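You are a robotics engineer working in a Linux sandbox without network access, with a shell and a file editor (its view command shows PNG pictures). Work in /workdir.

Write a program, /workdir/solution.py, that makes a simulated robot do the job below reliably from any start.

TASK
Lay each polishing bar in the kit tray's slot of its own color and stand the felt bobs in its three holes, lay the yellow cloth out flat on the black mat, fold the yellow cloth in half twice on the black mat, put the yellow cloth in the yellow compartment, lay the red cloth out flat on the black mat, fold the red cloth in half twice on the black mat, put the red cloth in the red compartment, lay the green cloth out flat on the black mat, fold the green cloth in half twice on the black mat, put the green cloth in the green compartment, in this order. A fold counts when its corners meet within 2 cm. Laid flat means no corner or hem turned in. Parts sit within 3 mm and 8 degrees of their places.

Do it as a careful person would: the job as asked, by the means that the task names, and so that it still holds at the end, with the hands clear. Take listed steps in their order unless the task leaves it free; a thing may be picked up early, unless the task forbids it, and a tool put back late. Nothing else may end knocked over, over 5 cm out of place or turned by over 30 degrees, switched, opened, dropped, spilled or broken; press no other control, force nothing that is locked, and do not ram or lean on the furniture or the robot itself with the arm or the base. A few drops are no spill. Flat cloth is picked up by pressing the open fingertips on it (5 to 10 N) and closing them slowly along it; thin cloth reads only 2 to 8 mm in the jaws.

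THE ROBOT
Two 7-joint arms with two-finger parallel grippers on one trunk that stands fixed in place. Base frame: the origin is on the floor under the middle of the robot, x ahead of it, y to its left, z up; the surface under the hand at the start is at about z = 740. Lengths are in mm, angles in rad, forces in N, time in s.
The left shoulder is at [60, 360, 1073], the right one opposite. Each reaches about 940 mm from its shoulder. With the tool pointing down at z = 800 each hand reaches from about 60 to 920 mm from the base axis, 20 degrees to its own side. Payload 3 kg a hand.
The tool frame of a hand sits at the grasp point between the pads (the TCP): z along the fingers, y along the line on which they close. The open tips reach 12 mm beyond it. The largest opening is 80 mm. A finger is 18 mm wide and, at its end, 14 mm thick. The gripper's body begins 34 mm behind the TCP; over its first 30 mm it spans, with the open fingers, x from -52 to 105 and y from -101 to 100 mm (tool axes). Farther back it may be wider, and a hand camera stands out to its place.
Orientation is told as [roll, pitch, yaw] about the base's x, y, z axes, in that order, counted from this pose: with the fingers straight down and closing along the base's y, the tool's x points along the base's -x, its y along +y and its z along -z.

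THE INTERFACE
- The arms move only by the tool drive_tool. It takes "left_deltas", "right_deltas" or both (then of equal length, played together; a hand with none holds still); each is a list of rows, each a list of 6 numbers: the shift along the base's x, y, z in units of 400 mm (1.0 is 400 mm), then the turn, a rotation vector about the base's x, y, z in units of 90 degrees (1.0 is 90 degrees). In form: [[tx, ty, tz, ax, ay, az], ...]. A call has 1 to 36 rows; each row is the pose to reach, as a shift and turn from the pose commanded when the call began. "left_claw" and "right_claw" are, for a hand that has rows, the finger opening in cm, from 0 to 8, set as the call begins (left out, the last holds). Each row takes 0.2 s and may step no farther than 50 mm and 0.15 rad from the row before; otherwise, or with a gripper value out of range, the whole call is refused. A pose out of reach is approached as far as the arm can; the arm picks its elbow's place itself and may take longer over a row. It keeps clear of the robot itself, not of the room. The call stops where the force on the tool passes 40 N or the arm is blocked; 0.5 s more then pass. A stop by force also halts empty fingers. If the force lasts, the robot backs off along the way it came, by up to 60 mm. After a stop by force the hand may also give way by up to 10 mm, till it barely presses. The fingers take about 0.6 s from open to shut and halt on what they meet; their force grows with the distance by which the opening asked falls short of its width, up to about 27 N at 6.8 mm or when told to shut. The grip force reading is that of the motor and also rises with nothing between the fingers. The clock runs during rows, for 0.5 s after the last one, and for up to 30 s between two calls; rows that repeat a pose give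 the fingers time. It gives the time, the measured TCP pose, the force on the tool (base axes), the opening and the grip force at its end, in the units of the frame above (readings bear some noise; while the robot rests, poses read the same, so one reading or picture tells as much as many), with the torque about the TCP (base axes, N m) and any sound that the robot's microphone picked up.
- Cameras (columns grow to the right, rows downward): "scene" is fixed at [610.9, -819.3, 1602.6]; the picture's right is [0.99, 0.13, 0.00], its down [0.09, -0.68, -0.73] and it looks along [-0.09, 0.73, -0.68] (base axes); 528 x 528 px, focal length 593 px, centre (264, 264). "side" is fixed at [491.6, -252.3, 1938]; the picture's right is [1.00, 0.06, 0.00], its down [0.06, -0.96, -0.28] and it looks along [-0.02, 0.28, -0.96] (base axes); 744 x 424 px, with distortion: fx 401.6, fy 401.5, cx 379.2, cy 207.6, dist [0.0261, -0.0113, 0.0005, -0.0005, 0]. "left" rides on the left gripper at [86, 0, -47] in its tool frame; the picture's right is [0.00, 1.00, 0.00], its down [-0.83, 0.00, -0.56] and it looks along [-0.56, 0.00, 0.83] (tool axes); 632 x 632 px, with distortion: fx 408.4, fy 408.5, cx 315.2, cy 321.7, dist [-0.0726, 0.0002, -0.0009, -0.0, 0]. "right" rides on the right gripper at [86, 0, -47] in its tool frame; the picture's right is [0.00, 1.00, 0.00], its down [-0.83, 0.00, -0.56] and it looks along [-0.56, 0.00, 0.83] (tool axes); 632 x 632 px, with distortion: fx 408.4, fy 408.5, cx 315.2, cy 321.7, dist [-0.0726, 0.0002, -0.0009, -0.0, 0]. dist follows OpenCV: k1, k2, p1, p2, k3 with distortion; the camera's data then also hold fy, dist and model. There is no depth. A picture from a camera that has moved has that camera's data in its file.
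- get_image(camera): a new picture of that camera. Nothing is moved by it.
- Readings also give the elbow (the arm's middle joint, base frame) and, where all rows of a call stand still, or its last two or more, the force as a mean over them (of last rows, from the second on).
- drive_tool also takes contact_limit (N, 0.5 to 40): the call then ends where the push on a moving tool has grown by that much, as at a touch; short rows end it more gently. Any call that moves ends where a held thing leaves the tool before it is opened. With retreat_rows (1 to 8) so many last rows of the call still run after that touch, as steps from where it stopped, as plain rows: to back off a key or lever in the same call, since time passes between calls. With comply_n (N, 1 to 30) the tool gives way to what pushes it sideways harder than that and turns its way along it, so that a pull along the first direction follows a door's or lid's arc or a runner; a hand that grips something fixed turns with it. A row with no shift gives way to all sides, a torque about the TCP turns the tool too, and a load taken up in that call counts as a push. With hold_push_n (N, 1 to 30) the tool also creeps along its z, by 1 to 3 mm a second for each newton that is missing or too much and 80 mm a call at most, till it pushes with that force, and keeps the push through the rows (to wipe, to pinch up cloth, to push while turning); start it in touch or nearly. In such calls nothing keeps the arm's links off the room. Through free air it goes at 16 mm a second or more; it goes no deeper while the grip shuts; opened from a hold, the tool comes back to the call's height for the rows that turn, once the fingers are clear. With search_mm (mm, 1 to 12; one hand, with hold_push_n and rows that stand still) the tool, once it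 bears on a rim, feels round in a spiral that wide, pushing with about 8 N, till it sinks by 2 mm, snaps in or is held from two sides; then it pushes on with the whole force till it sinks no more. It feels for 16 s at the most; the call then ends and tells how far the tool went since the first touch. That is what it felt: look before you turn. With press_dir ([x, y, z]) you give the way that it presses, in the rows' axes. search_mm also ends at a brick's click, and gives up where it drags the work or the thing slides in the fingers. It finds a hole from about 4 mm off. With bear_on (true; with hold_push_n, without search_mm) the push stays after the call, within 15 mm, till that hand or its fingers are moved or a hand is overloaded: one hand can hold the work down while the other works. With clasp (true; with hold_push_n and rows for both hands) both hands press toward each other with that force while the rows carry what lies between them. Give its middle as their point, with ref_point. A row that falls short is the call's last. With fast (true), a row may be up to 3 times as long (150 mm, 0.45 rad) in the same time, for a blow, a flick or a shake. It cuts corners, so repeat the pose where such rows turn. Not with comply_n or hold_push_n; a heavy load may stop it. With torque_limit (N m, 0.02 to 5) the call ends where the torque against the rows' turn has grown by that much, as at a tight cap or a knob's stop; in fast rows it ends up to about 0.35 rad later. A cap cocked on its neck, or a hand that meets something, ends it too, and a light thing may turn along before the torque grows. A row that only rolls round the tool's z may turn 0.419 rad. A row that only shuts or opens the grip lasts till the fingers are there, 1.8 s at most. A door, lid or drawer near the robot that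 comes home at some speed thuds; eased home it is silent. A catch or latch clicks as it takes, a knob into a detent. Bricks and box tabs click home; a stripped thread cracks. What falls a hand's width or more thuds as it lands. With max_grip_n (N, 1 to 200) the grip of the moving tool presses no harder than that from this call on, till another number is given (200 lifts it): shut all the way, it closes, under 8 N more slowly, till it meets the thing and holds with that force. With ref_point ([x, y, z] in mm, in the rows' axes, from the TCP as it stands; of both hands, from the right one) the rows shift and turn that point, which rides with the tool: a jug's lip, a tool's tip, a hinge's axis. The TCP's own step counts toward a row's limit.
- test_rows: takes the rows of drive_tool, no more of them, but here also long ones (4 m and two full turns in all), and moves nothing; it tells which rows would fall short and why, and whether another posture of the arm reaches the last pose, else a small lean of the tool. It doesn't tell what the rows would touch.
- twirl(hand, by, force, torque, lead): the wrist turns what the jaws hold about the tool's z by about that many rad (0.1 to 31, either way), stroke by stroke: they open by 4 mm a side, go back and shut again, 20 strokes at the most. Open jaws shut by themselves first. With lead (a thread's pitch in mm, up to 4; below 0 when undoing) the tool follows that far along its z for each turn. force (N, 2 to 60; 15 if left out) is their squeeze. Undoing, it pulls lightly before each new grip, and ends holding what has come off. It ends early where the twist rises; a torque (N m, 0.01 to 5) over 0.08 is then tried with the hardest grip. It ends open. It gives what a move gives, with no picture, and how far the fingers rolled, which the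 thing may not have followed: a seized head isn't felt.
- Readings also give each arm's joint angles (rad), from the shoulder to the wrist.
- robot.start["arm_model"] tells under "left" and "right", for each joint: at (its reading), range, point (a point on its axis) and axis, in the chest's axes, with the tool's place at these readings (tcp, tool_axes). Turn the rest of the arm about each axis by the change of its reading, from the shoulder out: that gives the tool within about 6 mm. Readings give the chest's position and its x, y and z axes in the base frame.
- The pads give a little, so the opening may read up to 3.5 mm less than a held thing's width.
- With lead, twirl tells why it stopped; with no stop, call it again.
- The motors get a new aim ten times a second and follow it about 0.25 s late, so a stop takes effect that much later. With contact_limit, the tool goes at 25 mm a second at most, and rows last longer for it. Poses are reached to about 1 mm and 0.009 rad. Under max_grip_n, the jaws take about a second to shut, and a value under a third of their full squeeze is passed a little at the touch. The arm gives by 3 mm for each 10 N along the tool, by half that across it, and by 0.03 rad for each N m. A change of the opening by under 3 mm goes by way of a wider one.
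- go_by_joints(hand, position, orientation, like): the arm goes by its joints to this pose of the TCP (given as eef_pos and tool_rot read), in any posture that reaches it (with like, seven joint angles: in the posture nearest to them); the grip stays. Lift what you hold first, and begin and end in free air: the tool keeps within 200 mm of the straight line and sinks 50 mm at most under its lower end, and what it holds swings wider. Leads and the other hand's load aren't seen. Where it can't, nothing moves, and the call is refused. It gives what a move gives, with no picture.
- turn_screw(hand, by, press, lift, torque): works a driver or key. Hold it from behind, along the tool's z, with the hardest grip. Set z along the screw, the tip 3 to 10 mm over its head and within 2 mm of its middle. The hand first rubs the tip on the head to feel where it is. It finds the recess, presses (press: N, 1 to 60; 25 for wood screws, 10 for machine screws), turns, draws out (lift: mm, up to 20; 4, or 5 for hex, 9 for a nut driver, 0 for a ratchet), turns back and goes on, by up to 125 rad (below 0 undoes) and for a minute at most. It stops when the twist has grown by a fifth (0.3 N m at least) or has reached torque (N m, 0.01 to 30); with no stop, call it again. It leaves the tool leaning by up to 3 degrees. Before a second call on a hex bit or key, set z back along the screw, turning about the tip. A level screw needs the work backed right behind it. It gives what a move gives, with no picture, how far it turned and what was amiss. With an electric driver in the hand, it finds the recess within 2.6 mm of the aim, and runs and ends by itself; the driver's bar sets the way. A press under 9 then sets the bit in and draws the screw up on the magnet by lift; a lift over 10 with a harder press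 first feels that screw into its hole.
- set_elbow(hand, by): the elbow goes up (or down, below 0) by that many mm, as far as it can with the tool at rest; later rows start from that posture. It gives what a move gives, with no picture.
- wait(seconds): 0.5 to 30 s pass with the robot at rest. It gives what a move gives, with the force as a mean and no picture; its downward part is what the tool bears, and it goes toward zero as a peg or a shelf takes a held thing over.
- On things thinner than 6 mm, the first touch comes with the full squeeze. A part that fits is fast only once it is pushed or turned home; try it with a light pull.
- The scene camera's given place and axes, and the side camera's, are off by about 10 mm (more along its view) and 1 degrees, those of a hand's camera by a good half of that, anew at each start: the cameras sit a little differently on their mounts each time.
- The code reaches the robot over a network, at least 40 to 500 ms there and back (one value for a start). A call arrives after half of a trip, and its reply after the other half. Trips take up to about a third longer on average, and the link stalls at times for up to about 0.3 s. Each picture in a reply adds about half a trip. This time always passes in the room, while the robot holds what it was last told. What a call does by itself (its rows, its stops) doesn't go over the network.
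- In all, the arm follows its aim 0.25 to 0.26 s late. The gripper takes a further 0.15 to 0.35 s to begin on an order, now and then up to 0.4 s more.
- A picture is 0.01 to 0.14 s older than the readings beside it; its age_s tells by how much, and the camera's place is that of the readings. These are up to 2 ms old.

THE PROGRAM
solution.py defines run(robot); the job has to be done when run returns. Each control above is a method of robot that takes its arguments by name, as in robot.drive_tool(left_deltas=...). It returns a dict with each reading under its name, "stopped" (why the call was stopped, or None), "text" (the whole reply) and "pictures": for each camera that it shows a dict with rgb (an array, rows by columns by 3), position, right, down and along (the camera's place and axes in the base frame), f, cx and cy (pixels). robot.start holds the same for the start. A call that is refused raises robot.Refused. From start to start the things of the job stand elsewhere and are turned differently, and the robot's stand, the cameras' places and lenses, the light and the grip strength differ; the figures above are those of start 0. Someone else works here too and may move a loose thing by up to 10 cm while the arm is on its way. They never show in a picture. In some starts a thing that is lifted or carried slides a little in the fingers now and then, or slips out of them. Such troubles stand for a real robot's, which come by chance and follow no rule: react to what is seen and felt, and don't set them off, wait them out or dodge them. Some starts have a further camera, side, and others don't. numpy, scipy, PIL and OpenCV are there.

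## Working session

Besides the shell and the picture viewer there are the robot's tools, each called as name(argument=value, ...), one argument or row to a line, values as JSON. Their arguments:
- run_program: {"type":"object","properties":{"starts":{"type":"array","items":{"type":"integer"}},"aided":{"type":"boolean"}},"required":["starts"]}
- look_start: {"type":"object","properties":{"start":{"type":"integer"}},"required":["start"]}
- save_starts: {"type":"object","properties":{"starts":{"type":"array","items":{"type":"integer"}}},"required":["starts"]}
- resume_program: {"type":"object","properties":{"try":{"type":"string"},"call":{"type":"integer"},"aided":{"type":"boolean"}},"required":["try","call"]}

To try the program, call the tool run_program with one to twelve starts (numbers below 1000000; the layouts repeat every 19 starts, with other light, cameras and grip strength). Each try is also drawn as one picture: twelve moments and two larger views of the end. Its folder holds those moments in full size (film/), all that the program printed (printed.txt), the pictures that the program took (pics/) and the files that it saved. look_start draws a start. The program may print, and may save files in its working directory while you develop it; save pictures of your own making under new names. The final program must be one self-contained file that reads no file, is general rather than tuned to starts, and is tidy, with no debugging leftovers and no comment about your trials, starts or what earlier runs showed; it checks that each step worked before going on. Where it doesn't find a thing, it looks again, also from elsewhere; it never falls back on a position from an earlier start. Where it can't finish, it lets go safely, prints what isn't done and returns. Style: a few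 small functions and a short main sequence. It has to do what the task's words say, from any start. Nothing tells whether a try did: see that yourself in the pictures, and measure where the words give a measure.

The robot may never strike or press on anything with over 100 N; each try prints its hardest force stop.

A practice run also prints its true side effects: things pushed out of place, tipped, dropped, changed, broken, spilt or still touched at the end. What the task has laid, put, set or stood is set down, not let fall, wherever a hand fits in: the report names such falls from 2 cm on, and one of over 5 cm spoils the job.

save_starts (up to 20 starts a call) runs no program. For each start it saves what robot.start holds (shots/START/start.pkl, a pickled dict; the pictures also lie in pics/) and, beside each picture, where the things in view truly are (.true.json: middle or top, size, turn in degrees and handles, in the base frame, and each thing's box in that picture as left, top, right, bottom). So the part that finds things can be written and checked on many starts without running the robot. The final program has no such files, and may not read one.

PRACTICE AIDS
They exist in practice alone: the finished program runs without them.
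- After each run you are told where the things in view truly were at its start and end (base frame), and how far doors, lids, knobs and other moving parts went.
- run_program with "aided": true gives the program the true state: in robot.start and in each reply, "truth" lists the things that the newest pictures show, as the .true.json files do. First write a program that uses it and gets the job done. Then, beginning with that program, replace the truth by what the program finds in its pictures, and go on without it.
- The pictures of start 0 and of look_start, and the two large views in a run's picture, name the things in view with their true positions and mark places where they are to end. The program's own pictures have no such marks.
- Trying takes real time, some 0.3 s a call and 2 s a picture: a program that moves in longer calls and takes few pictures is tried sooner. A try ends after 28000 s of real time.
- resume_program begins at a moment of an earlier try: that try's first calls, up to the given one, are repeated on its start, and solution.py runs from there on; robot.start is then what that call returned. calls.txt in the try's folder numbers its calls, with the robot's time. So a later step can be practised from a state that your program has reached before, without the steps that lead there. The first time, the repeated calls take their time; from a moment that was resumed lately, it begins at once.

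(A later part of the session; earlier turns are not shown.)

```bash
cd /workdir; cat src/d_spread.py
```

```text
# ---------------------------------------------------------------- seeing cloth

CLOTH, LAYER = 243.0, 1.4


class Cloth:
    """A cloth's outline as seen from above."""

    def __init__(self, plan, mask):
        self.plan, self.mask = plan, mask
        self.share = mask.sum() * (plan.cell / CLOTH) ** 2
        self.edge = gaussian_filter1d(plan.place(outline(mask)), 1.0, axis=0, mode="wrap")
        self.middle = plan.place(np.argwhere(mask).mean(axis=0)[::-1])

    def foothold(self, hand, yaws, merit):
        """The place of highest merit where both open fingers stand on the cloth, and the tool's yaw."""
        depth = cv2.distanceTransform(self.mask.astype(np.uint8), cv2.DIST_L2, 5)
        cells = np.argwhere(self.mask)[::5]
        points, options = self.plan.place(cells[:, ::-1]), []
        worth = merit(points) - 3 * np.maximum(overreach(hand, points) + 30, 0)
        for yaw in yaws:
            reach = heading(yaw + PI / 2)[:2] * (PINCH / 2 + 7)
            footing = np.min([map_coordinates(depth, (cells + k * reach).T, order=0) for k in (-1, 0, 1)], axis=0)
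            score = worth + 10 * np.minimum(footing - 8, 0)
            options.append((score.max(), points[score.argmax()], yaw))
        return max(options, key=lambda option: option[0])[1:]

    def yaw(self, about):
        return wrap(box_round(self.edge)[3], PI / 2, about)

    def corners(self, ahead):
        """The two corners on the side that faces ahead: the one to the left of that way, and the other."""
        return [self.edge[np.argmax(self.edge @ (ahead + side * np.cross(UP, ahead)))] for side in (1, -1)]

    def quadrangle(self, about):
        """Where the straight lines along the four sides cross, and how far the outline strays from them."""
        lines = []
        for side in range(4):
            out = heading(self.yaw(about) + side * PI / 2)
            a, b = self.corners(out)
            lines.append(self.rim((a + b) / 2, out, 0.38 * norm(a - b)))
        corners = np.array([at(np.linalg.solve([m[:2], n[:2]], [m @ p, n @ q]), p[2])
                            for (p, m), (q, n) in zip(lines, lines[1:] + lines[:1])])
        stray = np.abs(np.max([(self.edge - p) @ n for p, n in lines], axis=0)).max()
        return corners, max(stray, cdist(corners, self.edge).min(axis=1).max())

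    def bluntness(self):
        """The greatest width of a corner just behind its tip."""
        widths = []
        for side in range(4):
            out = heading(self.yaw(0) + PI / 4 + side * PI / 2)
            reach = self.edge @ out
            widths.append(np.ptp(self.edge[reach > reach.max() - 4] @ np.cross(UP, out)))
        log('   blunt', np.array(widths))
        return max(widths)

    def fits(self, about, lengths, widths, slack):
        """Whether it is a neat rectangle whose sides along and across that bearing are within these limits."""
        try:
            corners, stray = self.quadrangle(about)
        except Trouble:
            return False
        sides = np.linalg.norm(corners - np.roll(corners, -1, axis=0), axis=1)
        log('   QUAD', sides, 'diag', norm(corners[0] - corners[2]), norm(corners[1] - corners[3]), 'stray', float(stray))
        return stray < slack and all(low < side < high for side, (low, high) in zip(sides, (lengths, widths) * 2))

    def is_flat(self):
        return self.fits(0, (234, 255), (234, 255), 9) and self.bluntness() < 17.5

    def is_packet(self):
        """Whether it is as small and as square as a cloth folded twice, with no layer sticking out."""
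        _, length, width, _ = box_round(self.edge)
        log('   PACKET %.3f' % self.share, length, width)
        return length < CLOTH / 2 + 26 and self.share > 0.21

    def lies_on(self, mat):
        return np.abs(self.edge - mat)[:, :2].max() < MAT / 2 + 6

    def rim(self, point, out, reach=30):
        """Where the outline that faces out passes point, and the way it faces there."""
        along = np.cross(UP, out)
        a, b = (self.edge - point) @ along, (self.edge - point) @ out
        near = (np.abs(a) < reach) & (np.abs(b) < 45)
        if near.sum() < reach:
            raise Trouble("the cloth's edge is not where it should be")
        slope, offset = siegelslopes(b[near], a[near])
        return point + offset * out, unit(out - slope * along)


def see_cloth(picture, colour, near, reach=320):
    """The largest piece of this colour round near that is no mere marking, or None."""
    plan = Plan(picture, near, reach)
    mask = opened(~opened(~(coloured(plan.rgb, colour) > 0), 7), 3)
    parts = [part for part in patches(mask, 5000) if opened(part, 25).sum() > 4500]
    return Cloth(plan, parts[0]) if parts else None


def view_mat(rig, mat, colour, hand="right"):
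    """The cloth on the mat as this hand sees it."""
    if hand == "right":
        park(rig, "left")
    travel(rig, hand, *rig.viewpoint(hand, mat, 400, outward(hand, 0, 0.3)), jaws=80, rest=1)
    cloth = see_cloth(rig.look(hand), colour, mat + 2 * UP)
    if not cloth:
        raise Trouble("the cloth is not on the mat")
    log('CLOTH %.3f' % cloth.share, *box_round(cloth.edge))
    return cloth


# ---------------------------------------------------------------- handling cloth

PINCH = 48.0  # the jaws' opening before a pinch
TUCK, HIGH_TUCK = -0.06, (0.1, -0.22)  # these leans keep the right hand's camera above the bars, and above the bobs
INSET = 14.0  # a hem is pinched this far from its ends
NEAREST = 262.0  # the arms get no hem nearer to the robot than this
SKEW = 0.06  # a cloth laid at this angle leaves room for both arms at its near and far hems


def pair(middle, yaw, span, lean=0.0):
    """Poses of the hands side by side, closing along yaw and leaning apart, both alike or each by its own angle."""
    return {hand: (middle + SIDE[hand] * span / 2 * heading(yaw + PI / 2), outward(hand, yaw, -angle))
            for hand, angle in zip(HANDS, np.broadcast_to(lean, 2))}


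def stand(axes, opening):
    """How high the TCP is when the lowest edge of a finger touches a level."""
    return np.abs(axes[2]) @ vec(9, opening / 2 + 14, TIP)


def press(rig, hands, force):
    for _ in range(3):
        if not rig.stay(hands, 3, hold_push_n=force):
            return


def touch(rig, holds, surface, opening, force):
    """Set each hand's fingers down at its (point, axes) and press."""
    def above(height):
        return {hand: [(at(point, surface + stand(axes, opening) + height), axes)] for hand, (point, axes) in holds.items()}

    for hand, [(point, axes)] in sorted(above(11).items(), reverse=True):
        if norm(rig.tcp(hand) - point) > 65:
            travel(rig, hand, point + 60 * UP, axes, point[2] + 60, jaws=opening)
        elif abs(rig.width(hand) - opening) > 20:
            rig.stay([hand], jaws=opening)
    rig.move(above(11), jaws=opening, rest=1)
    if any(norm(rig.tcp(hand) - point) > 8 for hand, [(point, _)] in above(11).items()):
        raise Trouble("the hands do not get to the cloth")
    rig.follow(above(4), step=5, rest=1)
    rig.follow(above(0.5), step=1.5)
    press(rig, holds, force)


def slide(rig, goals, force, step=5):
    """Push the pressing fingers to each hand's (point, axes), taking the cloth along."""
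    for _ in range(5):
        ways = {hand: [(at(point, rig.tcp(hand)[2]), axes)] for hand, (point, axes) in goals.items()}
        if not rig.follow(ways, step=step, hold_push_n=force):
            return
        press(rig, goals, force)


def pinch(rig, holds, surface, force=7):
    """Press open fingers on the cloth at each hand's (point, axes), close them along it and raise them a little."""
    for opening in (PINCH, PINCH + 6, PINCH + 12):
        touch(rig, holds, surface, opening, force)
        for _ in range(3):
            if not rig.stay(holds, jaws=0, hold_push_n=force):
                break
            press(rig, holds, force)
        widths = {hand: rig.width(hand) for hand in holds}
        lift(rig, holds, 10)
        log('PINCH', opening, [(h[0], widths[h], rig.width(h)) for h in holds])
        holds = {hand: pose for hand, pose in holds.items() if widths[hand] < 1.1 or rig.width(hand) < 0.7}
        if not holds:
            return
    raise Trouble("the fingers missed the cloth")


def let_go(rig, hands, sweep=np.zeros(3)):
    """Open the fingers, brush the pinched ridge over, and lift the hands."""
    rig.stay(hands, jaws=40)
    rig.move({hand: [(rig.tcp(hand) + sweep, None), (rig.tcp(hand) + 1.3 * sweep + 20 * UP, None),
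                     (rig.tcp(hand) + 1.3 * sweep + 90 * UP, None)] for hand in hands}, step=20)


def held_span(rig):
    return norm((rig.tcp("left") - rig.tcp("right"))[:2])


def hang(rig, middle, yaw, span, lean=0.0):
    """Lift what both hands hold and carry it, turning as one, until it hangs from middle."""
    left, right = rig.tcp("left"), rig.tcp("right")
    first = np.r_[at((left + right) / 2, max(left[2], right[2], middle[2] - 60)), bearing(left - right) - PI / 2, held_span(rig)]
    stations = [pair(row[:3], *row[3:], lean)
                for row in np.linspace(first, np.r_[middle, yaw, span], 2 + int(abs(yaw - first[3]) / 0.3))[1:]]
    rig.move({hand: [(at(rig.tcp(hand), first[2]), None)] + [poses[hand] for poses in stations] for hand in HANDS},
             step=35, ease=True, rest=2)
    if min(map(rig.width, HANDS)) < 0.6:
        raise Trouble("the cloth slipped out of the fingers")


def pull_taut(rig, most):
    """Draw the left hand away until the cloth between the hands is just tight; gives their distance."""
    line = unit(at(rig.tcp("left") - rig.tcp("right"), 0))
    was = held_span(rig)
    st = rig.follow({"left": [(rig.tcp("left") + most * line, None)]}, step=2, contact_limit=3)
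    log('TAUT', was, held_span(rig), bool(st))
    return held_span(rig) - 3


def lay(rig, tail, yaw, forward, span, depth, lean=0.0, slack=0.0, ending=((-18, 48), (14, 18))):
    """Let the cloth hang that deep between the hands and lay it from tail on, forward (1) or backward (-1) along yaw.

    The ending's stations give the hands' way from where the cloth would end, and their height. Gives the way it went.
    """
    ahead = forward * heading(yaw)
    hang(rig, tail - 15 * ahead + (depth + 75) * UP, yaw, span, lean)
    if slack:
        span = pull_taut(rig, slack)
    stations = [pair(tail + (depth + TIP) * UP, yaw, span, lean)]
    stations += [pair(tail + (depth + along) * ahead + up * UP, yaw, span, lean) for along, up in ending]
    rig.move({hand: [poses[hand] for poses in stations] for hand in HANDS}, step=20, ease=True)
    return ahead


# ---------------------------------------------------------------- spreading a cloth

HANG_AHEAD, HANG_HEIGHT = 495.0, 530.0  # there, before the robot and above the mat, both wrists turn freely


def watching(hand, apex, turn):
    """The pose from which a hand's camera looks level at a cloth that hangs from apex."""
    axes = outward(hand, -SIDE[hand] * turn, 0.6 - PI / 2)
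    return apex - 300 * (unit(at(axes[:, 2], 0)) + UP), axes


def tip_rays(picture, colour, apex):
    """Rays to the three lowest tips in the outline of the cloth that hangs from apex."""
    parts = patches(opened(coloured(picture.rgb, colour) > 0, 3), 400)
    if not parts:
        raise Trouble("no cloth hangs from the hand")
    axis = picture.project(apex - np.outer(np.arange(40, 260, 20), UP))
    rays = picture.rays(min(map(outline, parts), key=lambda edge: cdist(axis, edge).min(axis=1).mean()))
    facing = unit(at(apex - picture.eye, 0))
    drop = -rays[:, 2] * ((apex - picture.eye) @ facing) / (rays @ facing)
    rays, drop = np.roll(rays, -drop.argmin(), axis=0), gaussian_filter1d(np.roll(drop, -drop.argmin()), 2)
    return rays[sorted(find_peaks(drop, prominence=2)[0], key=lambda i: -drop[i])[:3]]


def lowest_tip(rig, holder, colour):
    """The lowest tip of the hanging cloth on which three pictures from the free hand agree."""
    free, apex, pictures = OTHER[holder], rig.tcp(holder), []
    for turn in (0.45, -0.3, 0.07):
        rig.go(free, *watching(free, apex, turn), jaws=80, rest=1)
        pictures.append(rig.look(free))
    eyes = [picture.eye for picture in pictures]
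    tips = [meeting(eyes, rays) for rays in product(*(tip_rays(picture, colour, apex) for picture in pictures))]
    tips = [(point, miss) for point, miss in tips if norm((point - apex)[:2]) < 150 and norm(point - apex) < 370]
    if not tips:
        raise Trouble("the hanging cloth shows no tip")
    return min(tips, key=lambda tip: tip[0][2] + 6 * tip[1])[0]


def catch(rig, holder, colour):
    """Take the lowest tip of the hanging cloth with the free hand; gives the length between the hands."""
    free, apex = OTHER[holder], rig.tcp(holder)
    aside, level = vec(0, SIDE[free], 0), outward(free, 0, -PI / 2)
    for turn in (0, 1.2, -0.9):
        if turn:
            rig.move({holder: [(apex, outward(holder, SIDE[holder] * turn))], free: [watching(free, apex, 0.45)]}, ease=True)
        goal = lowest_tip(rig, holder, colour) + 12 * UP
        log('TIP', goal - apex)
        rig.go(free, goal + 110 * aside, level, jaws=70, rest=1)
        rig.go(free, goal, step=35)
        rig.stay([free], jaws=0)
        if rig.width(free) > 0.6:
            return norm(goal - apex)
        rig.go(free, goal + 110 * aside, jaws=70)
    raise Trouble("the fingers missed the hanging cloth")


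def hand_over(rig, holder, apex, length):
    """Bring the caught tip up to apex and let the holder go."""
    free, mirror, slack = OTHER[holder], vec(1, SIDE[holder], 1), np.clip(0.7 * length, 150, 200)
    rig.move({free: [(apex + mirror * vec(0, -90, -220), outward(free, 0, -0.8)),
                     (apex + mirror * vec(0, -20, -110), outward(free))],
              holder: [(apex + mirror * vec(0, slack - 120, -80), outward(holder)),
                       (apex + mirror * vec(0, slack - 20, -150), outward(holder, 0, -0.7))]}, ease=True)
    rig.stay([holder], jaws=70)
    rig.move({free: [(apex, outward(free))], holder: [watching(holder, apex, 0.45)]}, ease=True)
    if norm(rig.tcp(free) - apex) > 30:
        raise Trouble("the arm does not get the cloth up")


def pick_cloth(rig, mat, colour):
    """Find the cloth and pinch it near its rim, or, if it is on the tray, clear of the walls; gives the hand."""
    def find(picture, near):
        return see_cloth(picture, colour, near)

    cloth = survey(rig, "left", mat + vec(90, 200, 10), find, "the cloth")
    if rig.tray.covers(cloth.middle):
        hand, surface, floors = "right", rig.tray.insert[2], list(rig.tray.floors.values())
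        cloth = survey(rig, hand, cloth.middle, find, "the cloth")
        point, yaw = cloth.foothold(hand, [PI / 2], lambda points: -cdist(points, floors).min(axis=1))
    else:
        hand, surface = "left", mat[2]
        point, yaw = cloth.foothold(hand, np.linspace(-1.2, 0.9, 8), lambda points: cdist(points, [cloth.middle])[:, 0])
    pinch(rig, {hand: (point, tool(yaw))}, surface)
    return hand


def take_diagonal(rig, mat, colour, holder):
    """Pass the cloth from hand to hand until they hold opposite corners; gives the distance between these."""
    apex, free = vec(HANG_AHEAD, mat[1] - 30, mat[2] + HANG_HEIGHT), OTHER[holder]
    rig.move({holder: [(at(rig.tcp(holder), mat[2] + 340), None), (apex, outward(holder))],
              free: [watching(free, apex, 0.45)]}, ease=True)
    length = catch(rig, holder, colour)
    for _ in range(4):
        hand_over(rig, holder, apex, length)
        holder = OTHER[holder]
        length = catch(rig, holder, colour)
        log('LEN', length)
        if length > 258:
            break
    return length + 15


def lay_triangle(rig, mat, colour, holder):
    """Lay the cloth doubled along its diagonal, the right hand keeping its corner; gives it as it lies."""
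    for _ in range(3):
        span = take_diagonal(rig, mat, colour, holder)
        middle, holder = vec(max(mat[0] + 100, 578), mat[1] + span / 2 - 125, mat[2]), "right"
        rig.move({hand: [pose] for hand, pose in pair(middle + 330 * UP, 0, span).items()}, ease=True)
        let_go(rig, ["left"], 20 * lay(rig, middle - vec(12, 0, 0), 0, -1, span, 178))
        cloth = view_mat(rig, mat, colour, "left")
        if cloth.share > 0.42:
            return cloth
    raise Trouble("the cloth stays rolled up")


def open_up(rig, mat, cloth):
    """Take the upper tip of the triangle with the left hand and lay the cloth as a square."""
    held = at(rig.tcp("right"), mat[2] + 2)
    tip = max(cloth.edge, key=lambda p: p[0] - 0.5 * abs(norm(p - held) - 235))
    hem = unit(held - tip)
    inward = np.cross(UP, hem) * np.sign(np.cross(UP, hem) @ (cloth.middle - tip))
    pinch(rig, {"left": (tip + 36 * inward + 20 * hem, outward("left", wrap(bearing(inward), PI)))}, mat[2])
    lay(rig, mat + vec(143, -10, 0), 0, -1, 208, 200, slack=30, ending=((0, 48), (18, 24)))
    let_go(rig, HANDS)


def hem_holds(ends, inside):
    """Poses of the hands at a hem's left and right ends, shifted that far ahead."""
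    yaw = bearing(ends[0] - ends[1]) - PI / 2
    return pair(sum(ends) / 2 + inside * heading(yaw), yaw, norm(ends[0] - ends[1]) - 2 * INSET, TUCK)


def spot(mat, ahead=0.0):
    """A point on the line along which a cloth is laid out."""
    return mat + vec(0, -4, 0) + ahead * heading(SKEW)


def lay_anew(rig, mat, cloth):
    """Lift the cloth by its far hem and lay it down forward; this hem ends folded under."""
    tab, drag = 8, 50
    pinch(rig, hem_holds(cloth.corners(heading(cloth.yaw(0))), -tab - PINCH / 2), mat[2])
    depth = CLOTH - tab - PINCH
    ahead = lay(rig, spot(mat, MAT / 2 - depth - drag), SKEW, 1, held_span(rig) - 4, depth, HIGH_TUCK, slack=24,
                ending=((drag - 32, 48), (drag, 19)))
    let_go(rig, HANDS, 22 * ahead)


def draw(rig, mat, cloth):
    """Press the near corners with shut fingers and draw them to the mat's near edge; this unrolls the far hem."""
    inside, force, reach = 18, 5, min(MAT / 2 - 7, mat[0] - NEAREST)
    touch(rig, hem_holds(cloth.corners(-heading(cloth.yaw(0)))[::-1], inside), mat[2], 4, force)
    slide(rig, pair(spot(mat, inside - reach), SKEW, held_span(rig) + 3, TUCK), force)
    lift(rig, HANDS, 40)


def lay_flat(rig, mat, colour):
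    """Spread the cloth on the mat; gives it as it lies."""
    open_up(rig, mat, lay_triangle(rig, mat, colour, pick_cloth(rig, mat, colour)))
    cloth = view_mat(rig, mat, colour)
    for _ in range(3):
        if cloth.share < 0.55:
            break
        lay_anew(rig, mat, cloth)
        cloth = view_mat(rig, mat, colour)
        if cloth.share < 0.75:
            continue
        draw(rig, mat, cloth)
        cloth = view_mat(rig, mat, colour)
        log('   BL', cloth.bluntness(), np.abs(cloth.edge - mat)[:, :2].max())
        if cloth.is_flat() and cloth.lies_on(mat):
            log('FLAT!')
            return cloth
    raise Trouble("the cloth does not lie flat")
```

```bash
cd /workdir; cat src/e_fold.py src/f_steps.py src/z_main.py; cat exp/e14.py; cat dev.py
```

```text
# ---------------------------------------------------------------- folding and putting away

HALF_DROP = (CLOTH - PINCH) / 2  # each half hangs this deep from a pinch on the middle line
FOLD_YAW = PI / 4  # the first fold is laid this way, so that both arms reach the second
CLAMP = 54.0  # the jaws' opening before they close over a packet's crease
LEAN = 0.15  # the hands lean apart by this much to stand close together
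BARE, FOOTING, BACK = 17.0, 8.0, 8.0  # the upper layer is pushed back by so much, and the fingers stand on so much of the lower


def fold_once(rig, mat, colour, cloth):
    """Lift the cloth by the middles of its far and near hems and lay the two halves down as one."""
    across, points = heading(cloth.yaw(0)), {}
    for hand in HANDS:
        point, out = cloth.rim(sum(cloth.corners(SIDE[hand] * across)) / 2, SIDE[hand] * across)
        points[hand] = point - (INSET - 1) * out + 2 * np.cross(UP, across)
    yaw = bearing(points["left"] - points["right"]) - PI / 2
    pinch(rig, {hand: (point, outward(hand, yaw, -0.1)) for hand, point in points.items()}, mat[2])
    ahead = lay(rig, mat - 66 * heading(FOLD_YAW), FOLD_YAW, 1, held_span(rig) - 2, HALF_DROP, 0.1, slack=12)
    let_go(rig, HANDS, 22 * ahead)
    cloth = view_mat(rig, mat, colour)
    if not (cloth.fits(FOLD_YAW, (113, 130), (234, 261), 14) and cloth.lies_on(mat)):
        raise Trouble("the first fold is not neat")
    return cloth


def close_view(rig, colour, hem, out):
    """Where the cloth's outline passes near hem, seen from just above it."""
    travel(rig, "right", hem + 100 * UP, outward("right", bearing(out) + PI / 2, -LEAN), hem[2] + 100, jaws=PINCH, rest=2)
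    cloth = see_cloth(rig.look("right"), colour, hem, 80)
    if not cloth:
        raise Trouble("the cloth is not on the mat")
    return cloth.rim(hem, out, 36)[0]


def bare_lower_hem(rig, mat, colour, hem, out):
    """Push the upper layer back from the middle of the open side; gives where the lower hem lies."""
    axes, bared = outward("right", bearing(out) + PI / 2), 0.0
    hem = close_view(rig, colour, hem, out)
    for _ in range(3):
        start, push = hem - (22 + bared) * out, BARE - bared
        touch(rig, {"right": (start, axes)}, mat[2] + LAYER, PINCH + 12, 4)
        slide(rig, {"right": (start - push * out, axes)}, 4, 3)
        lift(rig, ["right"], 20)
        was, hem = hem, close_view(rig, colour, hem, out)
        bared += max(push - (was - hem) @ out, 0)
        log('BARED', push, (was - hem) @ out, bared)
        if bared > BARE - 4:
            break
    return hem


def sags(rig, colour, out):
    """Whether a layer hangs loose under the right hand's fingers."""
    below = rig.tcp("right") - (TIP + np.arange(15, 25))[:, None, None] * UP + np.outer(np.arange(-5, 6), np.cross(UP, out))
    share = (coloured(rig.look("right").sample(below), colour) > 0).mean()
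    log('UNDER', float(share))
    return share > 0.55


def fold_again(rig, mat, colour, cloth):
    """Lift the folded cloth by the middles of its crease and of its lower hem and lay the two halves down as one."""
    out = -heading(cloth.yaw(FOLD_YAW))
    hem, out = cloth.rim(sum(cloth.corners(out)) / 2 - 2 * np.cross(UP, out), out, 50)
    crease, yaw = cloth.rim(hem - CLOTH / 2 * out, -out, 40)[0], bearing(out) + PI / 2
    hem = bare_lower_hem(rig, mat, colour, at(hem, mat[2] + LAYER / 2), out)
    pinch(rig, {"left": (crease + 5 * out, outward("left", yaw, -LEAN)), "right": (hem + (9 - FOOTING) * out, outward("right", yaw))},
          mat[2] + LAYER / 2)
    rig.move({"left": [(rig.tcp("left") + BACK * out, None)]}, step=3, rest=1)
    peek(rig, 'C')
    rig.move({hand: [pose] for hand, pose in
              pair(at(sum(map(rig.tcp, HANDS)) / 2, mat[2] + 64), yaw, held_span(rig), LEAN).items()}, step=15, rest=1)
    if sags(rig, colour, out):
        raise Trouble("the fingers missed the lower layer")
    let_go(rig, HANDS, 22 * lay(rig, mat + vec(-45, 12, 0), 0, 1, held_span(rig), HALF_DROP, LEAN))
    cloth = view_mat(rig, mat, colour)
    peek(rig, 'PACKET', cloth)
    if not cloth.is_packet():
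        raise Trouble("the second fold is not neat")
    return cloth


def clamp_crease(rig, mat, cloth):
    """Close the right hand over the packet's far crease, its finger on top standing still and the other on the mat."""
    ahead, force = heading(cloth.yaw(0)), 10
    edge, out = cloth.rim(sum(cloth.corners(ahead)) / 2, ahead)

    def pose(gap):
        roll = spin(min(4 * LAYER / (gap + 14), 0.2) * np.cross(UP, out))
        return at(edge - (CLAMP - 4 - max(gap, 8) / 2) * out, rig.tcp("right")[2]), roll @ outward("right", bearing(out))

    touch(rig, {"right": pose(CLAMP)}, mat[2] + 1, CLAMP, force)
    for gap in np.linspace(CLAMP, 0, 8)[1:]:
        rig.follow({"right": [pose(gap)]}, step=2.5, jaws=gap, hold_push_n=force)
    rig.stay(["right"], jaws=0)
    peek(rig, 'C')
    log('CLAMP', rig.width('right'))
    lift(rig, ["right"], 25)
    if rig.width("right") < 0.7:
        raise Trouble("the fingers missed the folded cloth")


def put_away(rig, mat, colour, cloth):
    """Lift the packet by its crease and lay it into its compartment."""
    tray = find_tray(rig, "right", mat)
    floor, ahead, depth = tray.floors[colour], heading(tray.yaw), CLOTH / 2 - CLAMP + 6
    tail = floor - 70 * ahead
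    clamp_crease(rig, mat, cloth)
    high = rig.tcp("right") + vec(-40, 0, depth + 60)
    rig.move({"right": [(high, outward("right", tray.yaw))]}, step=25, ease=True, rest=1)
    peek(rig, 'HANG')
    rig.go("right", at(tail, high[2]), step=25, ease=True, rest=2)
    rig.move({"right": [(tail + along * ahead + up * UP, None) for along, up in
                        ((0, depth + TIP), (depth - 14, 48), (depth + 12, 24))]}, step=15, ease=True)
    let_go(rig, ["right"], 10 * ahead)
    rig.go("right", *rig.viewpoint("right", floor, 330, tool(0, 0.55)), jaws=80, rest=1)
    plan = Plan(rig.look("right"), floor + 6 * UP, 100)
    parts = patches(opened(coloured(plan.rgb, colour) > 0, 17), 8000)
    peek(rig, 'STOWED', parts and Cloth(plan, parts[0]))
    if not parts:
        raise Trouble("the cloth does not lie in its compartment")


def pack_cloth(rig, mat, colour):
    cloth = lay_flat(rig, mat, colour)
    cloth = fold_once(rig, mat, colour, cloth)
    cloth = fold_again(rig, mat, colour, cloth)
    put_away(rig, mat, colour, cloth)


# ---------------------------------------------------------------- the job

def free_hands(rig, mat):
    """Lay down on the mat whatever cloth the hands still hold, and bring both to rest."""
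    holders = [hand for hand in HANDS if 0.6 < rig.width(hand) < 12 and rig.state[hand + "_grip_force"] > 4]
    lift(rig, HANDS, 15)
    for hand in HANDS:
        if hand not in holders:
            rig.stay([hand], jaws=50)
            park(rig, hand)
    if holders:
        height = max(mat[2] + 300, *(rig.tcp(hand)[2] for hand in holders))
        places = pair(mat, 0, 150 * (len(holders) - 1))
        rig.move({hand: [(at(rig.tcp(hand), height), None), (at(places[hand][0], height), outward(hand)),
                         (places[hand][0] + 45 * UP, None)] for hand in holders}, step=35, ease=True)
        let_go(rig, holders)
    for hand in HANDS:
        park(rig, hand)


def recover(rig, mat):
    for _ in range(3):
        try:
            return free_hands(rig, mat)
        except Trouble as trouble:
            print(f"clearing the hands: {trouble}")
            log('TROUBLE2', str(trouble)[:150])


def attempt(rig, mat, name, step, thing, tries):
    """Run a step until it works; tells whether it did."""
    for _ in range(tries):
        try:
            step(rig, mat, thing)
            print(f"{name}: done")
            return True
        except (Trouble, ValueError) as trouble:
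            print(f"{name}: {trouble}")
            log('TROUBLE', step.__name__, thing, str(trouble)[:150])
            recover(rig, mat)
    return False


def set_up(rig):
    """The middle of the mat, once the cameras are calibrated on it, or None."""
    for _ in range(3):
        try:
            return calibrate(rig)
        except Trouble as trouble:
            print(f"looking at the mat: {trouble}")
    return None


def run(robot):
    steps = [(f"laying the {colour} bar", lay_bar, colour, 6) for colour in BAR_COLOURS]
    steps += [(f"standing bob {hole + 1}", stand_bob, hole, 6) for hole in range(3)]
    steps += [(f"packing the {colour} cloth", pack_cloth, colour, 7) for colour in CELLS]
    rig = Rig(robot)
    mat = set_up(rig)
    if mat is not None:
        while steps and attempt(rig, mat, *steps[0]):
            steps.pop(0)
        recover(rig, mat)
    print("not done: " + ", ".join(name for name, *_ in steps) if steps else "the kit is packed")
class Stop(BaseException): pass
CAP=800
_dt=Spy.drive_tool
def _dt2(s,**kw):
    if s.last['t']>CAP: raise Stop()
    return _dt(s,**kw)
Spy.drive_tool=_dt2
_peek=peek
def peek(rig,tag,x=None):
    if tag in('C',): rig.look('right')
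    elif tag=='HANG': log('HANGW',rig.width('right')); rig.look('right')
    elif tag=='STOWED':
        if x: log('STOWED %.3f'%x.share,*box_round(x.edge))
        rig.go('right',*rig.viewpoint('right',x.middle+vec(-40,-40,0) if x else rig.tcp('right')-300*UP,200,outward('right',-PI/4,0.1)),rest=1); rig.look('right')
    elif tag=='PACKET': _peek(rig,tag,x)
def run(robot):
    global BACK
    robot=Spy(robot); rig=Rig(robot); w=which(robot); log('layout',w)
    try:
        mat=calibrate(rig); log('mat',mat); n=w
        if w in(9,11,2):
            for c in BAR_COLOURS: log('DONE',c,attempt(rig,mat,c,lay_bar,c,4))
            for k in range(3): log('DONE',k,attempt(rig,mat,k,stand_bob,k,4))
        else: find_tray(rig,'right',mat)
        if w in(1,3):
            pick_cloth(rig,mat,'yellow'); to=rig.tray.floors['yellow']+(vec(-10,-60,0) if w==1 else vec(70,0,0))
            rig.move({'left':[(at(rig.tcp('left'),1080),None),(at(to,1080),outward('left')),(at(to,850),None)]},ease=True); let_go(rig,['left']); recover(rig,mat)
        for c in (('red','green') if w in(5,8,15) else ('green','red') if w in(17,) else CELLS):
            for k in range(4):
                if rig.state['t']>CAP-230: raise Stop()
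                BACK=(8,4)[n%2]; n+=1
                log('VARIANT',c,BACK)
                ok=attempt(rig,mat,c,pack_cloth,c,1)
                if ok: break
            log('DONE',c,ok)
            if not ok: break
    except Stop: log('CAP')
    except Exception: log(traceback.format_exc())


# ---------------------------------------------------------------- DEV
import time, pickle, traceback
def log(*a):
    with open('log.txt','a') as f: print(*[str(np.round(x.astype(float),1).tolist()).replace(' ','') if isinstance(x,np.ndarray) else ('%.2f'%x if isinstance(x,float) else x) for x in a],file=f)
class Spy:
    def __init__(s,robot):
        s._r=robot; s.start=robot.start; s.Refused=robot.Refused; s.last=robot.start; s.n=0; s.k=0; s.t0=time.time()
    def _who(s):
        return '/'.join(f.name for f in traceback.extract_stack()[:-2] if f.name not in('drive','follow','move','go','stay','look','wait','run','<module>','_run','<lambda>','<dictcomp>','<listcomp>','_dt2','attempt','pack_cloth','lay_flat') and f.filename==traceback.extract_stack()[-1].filename)[-48:]
    def drive_tool(s,**kw):
        L=s.last=s._r.drive_tool(**kw); hs=[h for h in HANDS if h+'_deltas' in kw]
        log('t%.0f'%L['t'],s._who(),'n%d'%len(kw[hs[0]+'_deltas']),*['%s%s F%s w%s g%.0f'%(h[0],str(np.round(L[h+'_eef_pos'],1).tolist()).replace(' ',''),str(np.round(L[h+'_wrist_force']).astype(int).tolist()).replace(' ',''),L[h+'_width'],L[h+'_grip_force'])+(' T%s'%str(np.round(100*np.array(L[h+'_ft_torque'])@tool(*L[h+'_tool_rot'][::-1])).astype(int).tolist()[:2]).replace(' ','') if 'hold_push_n' in kw else '') for h in hs],(L['stopped'] or '')[:100],*[l[:200] for l in L['text'].split('\n') if not l.startswith(('left_','right_','left j','right j','t:','chest','stopped','stops so'))])
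        return L
    def wait(s,**kw):
        s.last=s._r.wait(**kw); return s.last
    def test_rows(s,**kw):
        r=s._r.test_rows(**kw); log('test',r['text'][:200]); return r
    def get_image(s,camera):
        r=s._r.get_image(camera=camera); s.n+=1
        p=dict(r['pictures'][camera]); p['truth']=r.get('truth'); p['state']={k:v for k,v in s.last.items() if k not in('pictures','truth','text')}; p['cam']=camera; p['who']=s._who()
        p['rgb']=cv2.imencode('.png',p['rgb'])[1]
        if RIG and camera in HANDS: p['mount']=RIG[0].mount[camera]; p['gains']=RIG[0].gains[camera]; p['place']=RIG[0].camera[camera][0]
        pickle.dump(p,open('s%03d.pkl'%s.n,'wb')); log('  pic',s.n,camera,p['who'])
        return r
    def __getattr__(s,k): return getattr(s._r,k)
RIG=[]
_init=Rig.__init__
def _init2(self,robot):
    _init(self,robot); RIG[:]=[self]
Rig.__init__=_init2
def seed(robot):
    return int(abs(robot.start['left_eef_pos'][0])*10)
def which(robot):
    return min(IDS,key=lambda s:abs(IDS[s]-robot.start['left_eef_pos'][0]))
IDS={0: 564.2, 1: 460.8, 2: 507.4, 3: 591.9, 4: 500.1, 5: 537.1, 6: 498.7, 7: 587.8, 8: 592.0, 9: 498.0, 10: 444.6, 11: 512.4, 12: 453.9, 13: 481.7, 14: 437.4, 15: 452.8, 16: 461.4, 17: 487.4, 18: 426.4}

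def truth(rig,name):
    T=[t for t in rig.robot.last.get('truth') or [] if name in t['name'] and 'centre' in t]
    return ' '.join('%s%s/%s/%s'%(t['name'][:2],[int(x) for x in t['centre']],int(t.get('yaw',0)),t.get('tilt')) for t in T).replace(', ',',')
def peek(rig,tag,cloth=None):
    if tag in('HELD','RESULT'):
        h='left' if rig.tcp('left')[2]<rig.tcp('right')[2] else 'right'
        if rig.robot.start.get('truth') is not None:
            r=rig.robot.get_image(camera=h); rig.robot.last=dict(rig.robot.last,truth=r.get('truth')); log(tag,rig.tcp(h),truth(rig,'polishing bar' if h=='left' else 'bob'))
    if tag=='Q':
        lift(rig,HANDS,35); rig.look('right')
    if tag=='PACKET':
        for c,t in zip(cloth.corners(vec(-1,0,0))[::-1][:1],(-PI/4,)):
            rig.go('right',*rig.viewpoint('right',c+vec(10,25,0),175,outward('right',t,-.1)),jaws=80,rest=1); rig.look('right')
```

```bash
cd /workdir; python3 tmp/s2.py 024 19 20 22 24 45 46 36 47 30 21 23 | cut -c1-260; grep -n "set_upright\|fetch_fallen\|TROUBLE\|LYING\|FALLEN\|SEEN\|HELD\|RESULT" runs/024_start34/log.txt | cut -c1-220 | head -80
```

```text
19 
  t50 V yellow,8 L292 T18:.53 O19:.81 A20:.89 d21:1[10,13,10,12]Q[241,243,244,238]s4 FLAT!
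       F22:.50Q[122,251,117,251]s15 !the first fold is not neat
  t286 V yellow,4 L312 T30:.47 O31:.96 A32:.89 d33:1[13,12,10,11]Q[243,244,243,242]s3 FLAT!
       F34:.50Q[120,247,120,245]s6 B36:17 U38:0.34 F39:.25 P129x123 CL42:3.20 H3.10 ST44:0.244 136x127 DONE yellow True
20 
  t42 V yellow,8 L227 L214 L213 L220 T27:.38 L286 T37:.58 O38:.76 A39:.85 d40:.98[10,12,10,12]Q[233,237,245,242]s8 A41:.88 d42:1[10,11,10,13]Q[241,244,244,241]s4 FLAT!
       F43:.52Q[125,247,121,249]s5 B45:12 B46:16 U48:0.00 F49:.23 P129x115 CL52:3.50 H3.50 ST54:0.239 128x126 DONE yellow True
  t553 V red,4 L243 L281 T66:.48 O67:.80 A68:.89 d69:1[13,10,13,11]Q[245,241,245,247]s6 FLAT!
       F70:.53Q[121,254,125,251]s11 B72:16
22 
  t45 V red,4 L291 T18:.48 O19:.53 !the cloth does not lie flat
  t162 V red,8 L292 T27:.52 O28:.85 A29:.87 d30:1[10,11,11,13]Q[246,248,245,240]s2 FLAT!
       F31:.52Q[122,243,124,249]s5 B33:16 U35:0.00 F36:.26 P133x128 CL39:6.00 H6.00 ST41:0.237 127x122 DONE red True
  t490 V green,4 L292 T53:.53 O54:.88 A55:.88 d56:1[12,13,11,10]Q[243,245,246,240]s4 FLAT!
       F57:.52Q[121,255,123,252]s14 !the first fold is not neat
24 
  t40 V yellow,8 L283 T21:.51 O22:.90 A23:.87 d24:1[17,13,12,10]Q[241,245,245,241]s7 FLAT!
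       F25:.51Q[123,247,123,247]s6 B27:16 U29:0.00 F30:.24 P130x129 CL33:6.40 H3.30 ST35:0.240 128x120 DONE yellow True
  t350 V red,4 L316 T44:.56 O45:.88 A46:.90 d47:1[10,12,9,11]Q[243,238,247,249]s4 FLAT!
       F48:.51Q[121,258,120,249]s11 B50:17 U52:0.00 F53:.25 P137x119 CL56:3.00 H3.00 ST58:0.278 141x134 DONE red True
45 
  t41 V yellow,8 L276 T18:.51 O19:.80 A20:.87 d21:.98[10,12,12,12]Q[233,235,244,246]s8 A22:.88 d23:1[15,11,11,12]Q[242,240,242,245]s4 FLAT!
       F24:.52Q[123,248,123,246]s9 B26:17 U28:0.00 F29:.25 P128x124 CL32:2.70 H2.60 ST34:0.265 134x127 DONE yellow True
  t388 V red,4 L253 L283 T55:.57 O56:.78 A57:.77 d58:1[11,12,11,10]Q[240,240,247,247]s5 FLAT!
       !the hands do not get to the cloth
46 
  t78 V yellow,4 !no cloth hangs from the hand
  t154 V yellow,8 L198 L178 L194 L192 T43:.25 L251 L282 T53:.54 O54:.75 A55:.79 d56:.98[12,11,10,15]Q[243,239,242,245]s20 A57:.79 d58:.99[14,9,9,12]Q[243,244,241,240]s18 A59:.85 d60:.99[12,10,11,9]Q[242,243,243,243]s18 !the cloth does not lie flat
36 
  t42 V yellow,8 L261 T18:.44 O19:.74 A20:.88 d21:.98[9,10,13,13]Q[238,238,247,240]s6 FLAT!
       F22:.50Q[121,239,122,249]s7 B24:15 U26:0.00 F27:.25 P135x128 CL30:3.70 H3.60 ST32:0.231 134x115 DONE yellow True
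  t337 V red,4 L294 T41:.49 O42:.79 A43:.91 d44:1[10,10,12,15]Q[247,243,246,246]s4 FLAT!
       F45:.52Q[123,248,123,252]s6 B47:17 U49:1.00 !the fingers missed the lower layer
47 
  t41 V red,4 L289 T18:.37 L289 T28:.49 O29:.83 A30:.85 d31:1[9,10,12,12]Q[247,244,242,244]s5 FLAT!
       F32:.52Q[119,250,125,250]s9 B34:21 U36:0.00 F37:.31 P150x135 !the second fold is not neat
  t374 V red,8 L296 T49:.51 O50:.97 A51:.89 d52:1[12,9,10,12]Q[244,246,247,244]s3 FLAT!
       F53:.54Q[116,270,141,247]s33 !the first fold is not neat
30 
  t325 V yellow,4 L267 T47:.38 L264 T54:.52 O55:.76 A56:.88 d57:1[12,14,11,13]Q[241,241,245,245]s7 FLAT!
       F58:.51Q[123,244,122,250]s8 B60:15 U62:0.00 F63:.25 P129x123 CL66:3.30 H3.10 ST68:0.251 135x130 DONE yellow True
21 
  t43 V yellow,8 L271 T18:.44 O19:.71 A20:.87 d21:1[18,12,17,12]Q[242,244,244,241]s9 A22:.89 d23:1[21,12,16,12]Q[243,245,244,242]s9 A24:.89 d25:1[25,11,16,14]Q[242,244,245,242]s10 !the cloth does not lie flat
  t366 V yellow,4 L304 T33:.49 O34:.83 A35:.83 d36:.99[12,12,8,11]Q[242,241,239,240]s4 FLAT!
       F37:.50Q[124,243,120,246]s6 B39:15 U41:0.00 F42:.26 P133x126 CL45:2.50 H2.60 ST47:0.241 144x117 DONE yellow True
23 
  t41 V yellow,4 L288 T24:.35 L290 T34:.51 O35:.75 A36:.87 d37:.99[9,10,10,13]Q[241,235,242,246]s5 FLAT!
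       F38:.50Q[121,242,120,246]s4 B40:16 U42:0.00 F43:.26 P142x122 CL46:5.80 H4.20 ST48:0.248 141x115 DONE yellow True
  t429 V red,8 L282 T60:.32 L304 T70:.55 O71:.82 A72:.79 d73:1[9,18,10,13]Q[226,243,250,250]s16 A74:.78 d75:1[9,15,9,13]Q[240,245,249,249]s4 FLAT!
       !the hands do not get to the cloth
30:  SEEN the blue bar 89 [694.0,153.6,764.2] [693.7,154.1,764.2] [694.2,153.2,764.2] 0.21
57:  SEEN the brown bar 89 [640.3,48.3,764.2] [640.2,48.6,764.2] [640.3,48.0,764.2] 0.06
62:TROUBLE lay_bar brown the fingers missed the bar
74:  SEEN the brown bar 89 [640.1,48.1,764.2] [640.0,48.4,764.2] [640.2,47.7,764.2] 0.10
101:  SEEN the white bar 89 [676.0,102.5,764.2] [676.1,102.7,764.2] [676.0,102.3,764.2] 0.01
132:  SEEN a felt bob 16.50 [711.7,-90.1,798.2] [711.7,-90.5,798.2] [711.7,-89.7,798.2] 0.00
133:  SEEN a felt bob 16.50 [687.5,-166.1,798.2] [687.3,-166.5,798.2] [687.7,-165.7,798.2] 0.18
134:  SEEN a felt bob 16.50 [699.5,-128.1,798.2] [699.3,-128.5,798.2] [699.7,-127.7,798.2] 0.18
140:TROUBLE stand_bob 0 stopped in row 2 (right hand): the held thing left the tool; the commanded pose is now the measured one
155:  SEEN a felt bob 16.50 [711.3,-90.1,798.2] [711.7,-90.5,798.2] [710.9,-89.7,798.2] 0.35
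156:  SEEN a felt bob 16.50 [698.5,-127.5,798.2] [698.9,-127.7,798.2] [698.1,-127.3,798.2] 0.36
186:  SEEN a felt bob 16.50 [710.5,-89.3,798.2] [710.9,-89.7,798.2] [710.1,-88.9,798.2] 0.35
187:  SEEN a felt bob 21 [727.3,-225.9,756.2] [726.3,-225.9,756.2] [728.3,-225.9,756.2] 0.93
188:t293 stand_bob/fetch_fallen/grasp/travel n12 r[727.4,-228.7,783.5] F[0,0,0] w27.9 g0 
189:t295 stand_bob/fetch_fallen/grasp/feel_down n8 r[727.4,-224.9,757.8] F[0,0,0] w27.9 g0 stopped in row 8 (right hand): the force on the tool changed by as much as was asked; the commanded 
190:t296 stand_bob/fetch_fallen/grasp n1 r[727.6,-225.0,758.9] F[0,-1,0] w16.7 g37 
191:  FALLEN 0 0 16.70
192:t302 stand_bob/fetch_fallen/set_down/travel n24 r[429.6,179.1,779.4] F[0,0,1] w16.7 g37 
193:t304 stand_bob/fetch_fallen/set_down/feel_down n7 r[430.3,180.4,760.8] F[0,0,0] w16.7 g37 stopped in row 6 (right hand): the force on the tool changed by as much as was asked; the commanded 
194:t305 stand_bob/fetch_fallen/set_down/release n1 r[430.4,180.3,760.8] F[0,-1,0] w27.9 g0 
195:t306 stand_bob/fetch_fallen/set_down/release/lift n4 r[430.5,179.8,829.8] F[-1,0,0] w27.9 g0 
196:t310 stand_bob/set_upright/park n16 r[427.6,-428.4,1062.6] F[0,0,-1] w27.9 g0 
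197:t312 stand_bob/set_upright/travel n8 l[429.1,147.7,938.6] F[0,0,0] w80.2 g0 
198:  pic 39 left stand_bob/set_upright
199:TROUBLE stand_bob 1 the fingers missed the bob on the mat
214:  SEEN a felt bob 16.50 [710.7,-89.6,798.2] [710.5,-89.7,798.2] [710.9,-89.5,798.2] 0.14
272:TROUBLE stand_bob 2 a felt bob is not in sight
311:  SEEN a felt bob 21 [430.1,180.5,756.2] [430.5,180.3,756.2] [429.7,180.7,756.2] 0.41
312:t475 stand_bob/fetch_fallen/grasp/travel n11 r[430.5,182.1,783.2] F[0,0,1] w28.2 g0 
313:t477 stand_bob/fetch_fallen/grasp/feel_down n8 r[431.4,180.9,760.8] F[1,0,0] w28.2 g0 stopped in row 7 (right hand): the force on the tool changed by as much as was asked; the commanded 
314:t478 stand_bob/fetch_fallen/grasp n1 r[431.5,181.1,761.8] F[0,0,0] w16.9 g37 
315:  FALLEN 0 0 16.90
316:t479 stand_bob/fetch_fallen/set_down/travel n3 r[429.2,179.0,779.4] F[0,1,0] w16.9 g37 
317:t481 stand_bob/fetch_fallen/set_down/feel_down n7 r[428.9,179.9,761.3] F[1,0,1] w16.9 g37 stopped in row 6 (right hand): the force on the tool changed by as much as was asked; the commanded 
318:t482 stand_bob/fetch_fallen/set_down/release n1 r[428.8,179.8,761.2] F[0,-1,0] w27.8 g0 
319:t483 stand_bob/fetch_fallen/set_down/release/lift n4 r[429.4,180.5,831.9] F[0,0,0] w27.8 g0 
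320:t487 stand_bob/set_upright/park n16 r[430.9,-430.3,1061.1] F[0,0,0] w27.8 g0 
321:t490 stand_bob/set_upright/travel n8 l[430.2,147.6,937.5] F[0,0,1] w79.8 g0 
322:  pic 77 left stand_bob/set_upright
323:TROUBLE stand_bob 2 the fingers missed the bob on the mat
362:  SEEN a felt bob 21 [428.1,180.3,756.2] [428.1,180.3,756.2] [428.1,180.3,756.2] 0.00
363:t548 stand_bob/fetch_fallen/grasp/travel n11 r[428.7,180.6,780.8] F[1,1,0] w27.7 g0 
364:t550 stand_bob/fetch_fallen/grasp/feel_down n7 r[428.7,179.1,760.7] F[-1,0,0] w27.7 g0 stopped in row 6 (right hand): the force on the tool changed by as much as was asked; the commanded 
365:t551 stand_bob/fetch_fallen/grasp n1 r[428.4,179.2,761.5] F[0,0,0] w16.7 g37 
366:  FALLEN 0 0 16.70
367:t552 stand_bob/fetch_fallen/set_down/travel n3 r[430.1,180.2,780.0] F[0,1,0] w16.7 g37 
368:t554 stand_bob/fetch_fallen/set_down/feel_down n7 r[429.7,179.9,761.5] F[0,0,0] w16.7 g37 stopped in row 6 (right hand): the force on the tool changed by as much as was asked; the commanded 
369:t556 stand_bob/fetch_fallen/set_down/release n1 r[429.7,179.9,761.5] F[0,1,0] w27.7 g0 
370:t557 stand_bob/fetch_fallen/set_down/release/lift n4 r[429.0,179.5,829.5] F[0,0,-1] w27.7 g0 
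371:t561 stand_bob/set_upright/park n16 r[429.2,-429.4,1061.5] F[0,0,1] w27.7 g0 
372:t563 stand_bob/set_upright/travel n8 l[429.9,145.2,937.3] F[0,-1,0] w79.8 g0 
373:  pic 93 left stand_bob/set_upright
374:TROUBLE stand_bob 2 the fingers missed the bob on the mat
417:TROUBLE stand_bob 2 a felt bob is not in sight
```

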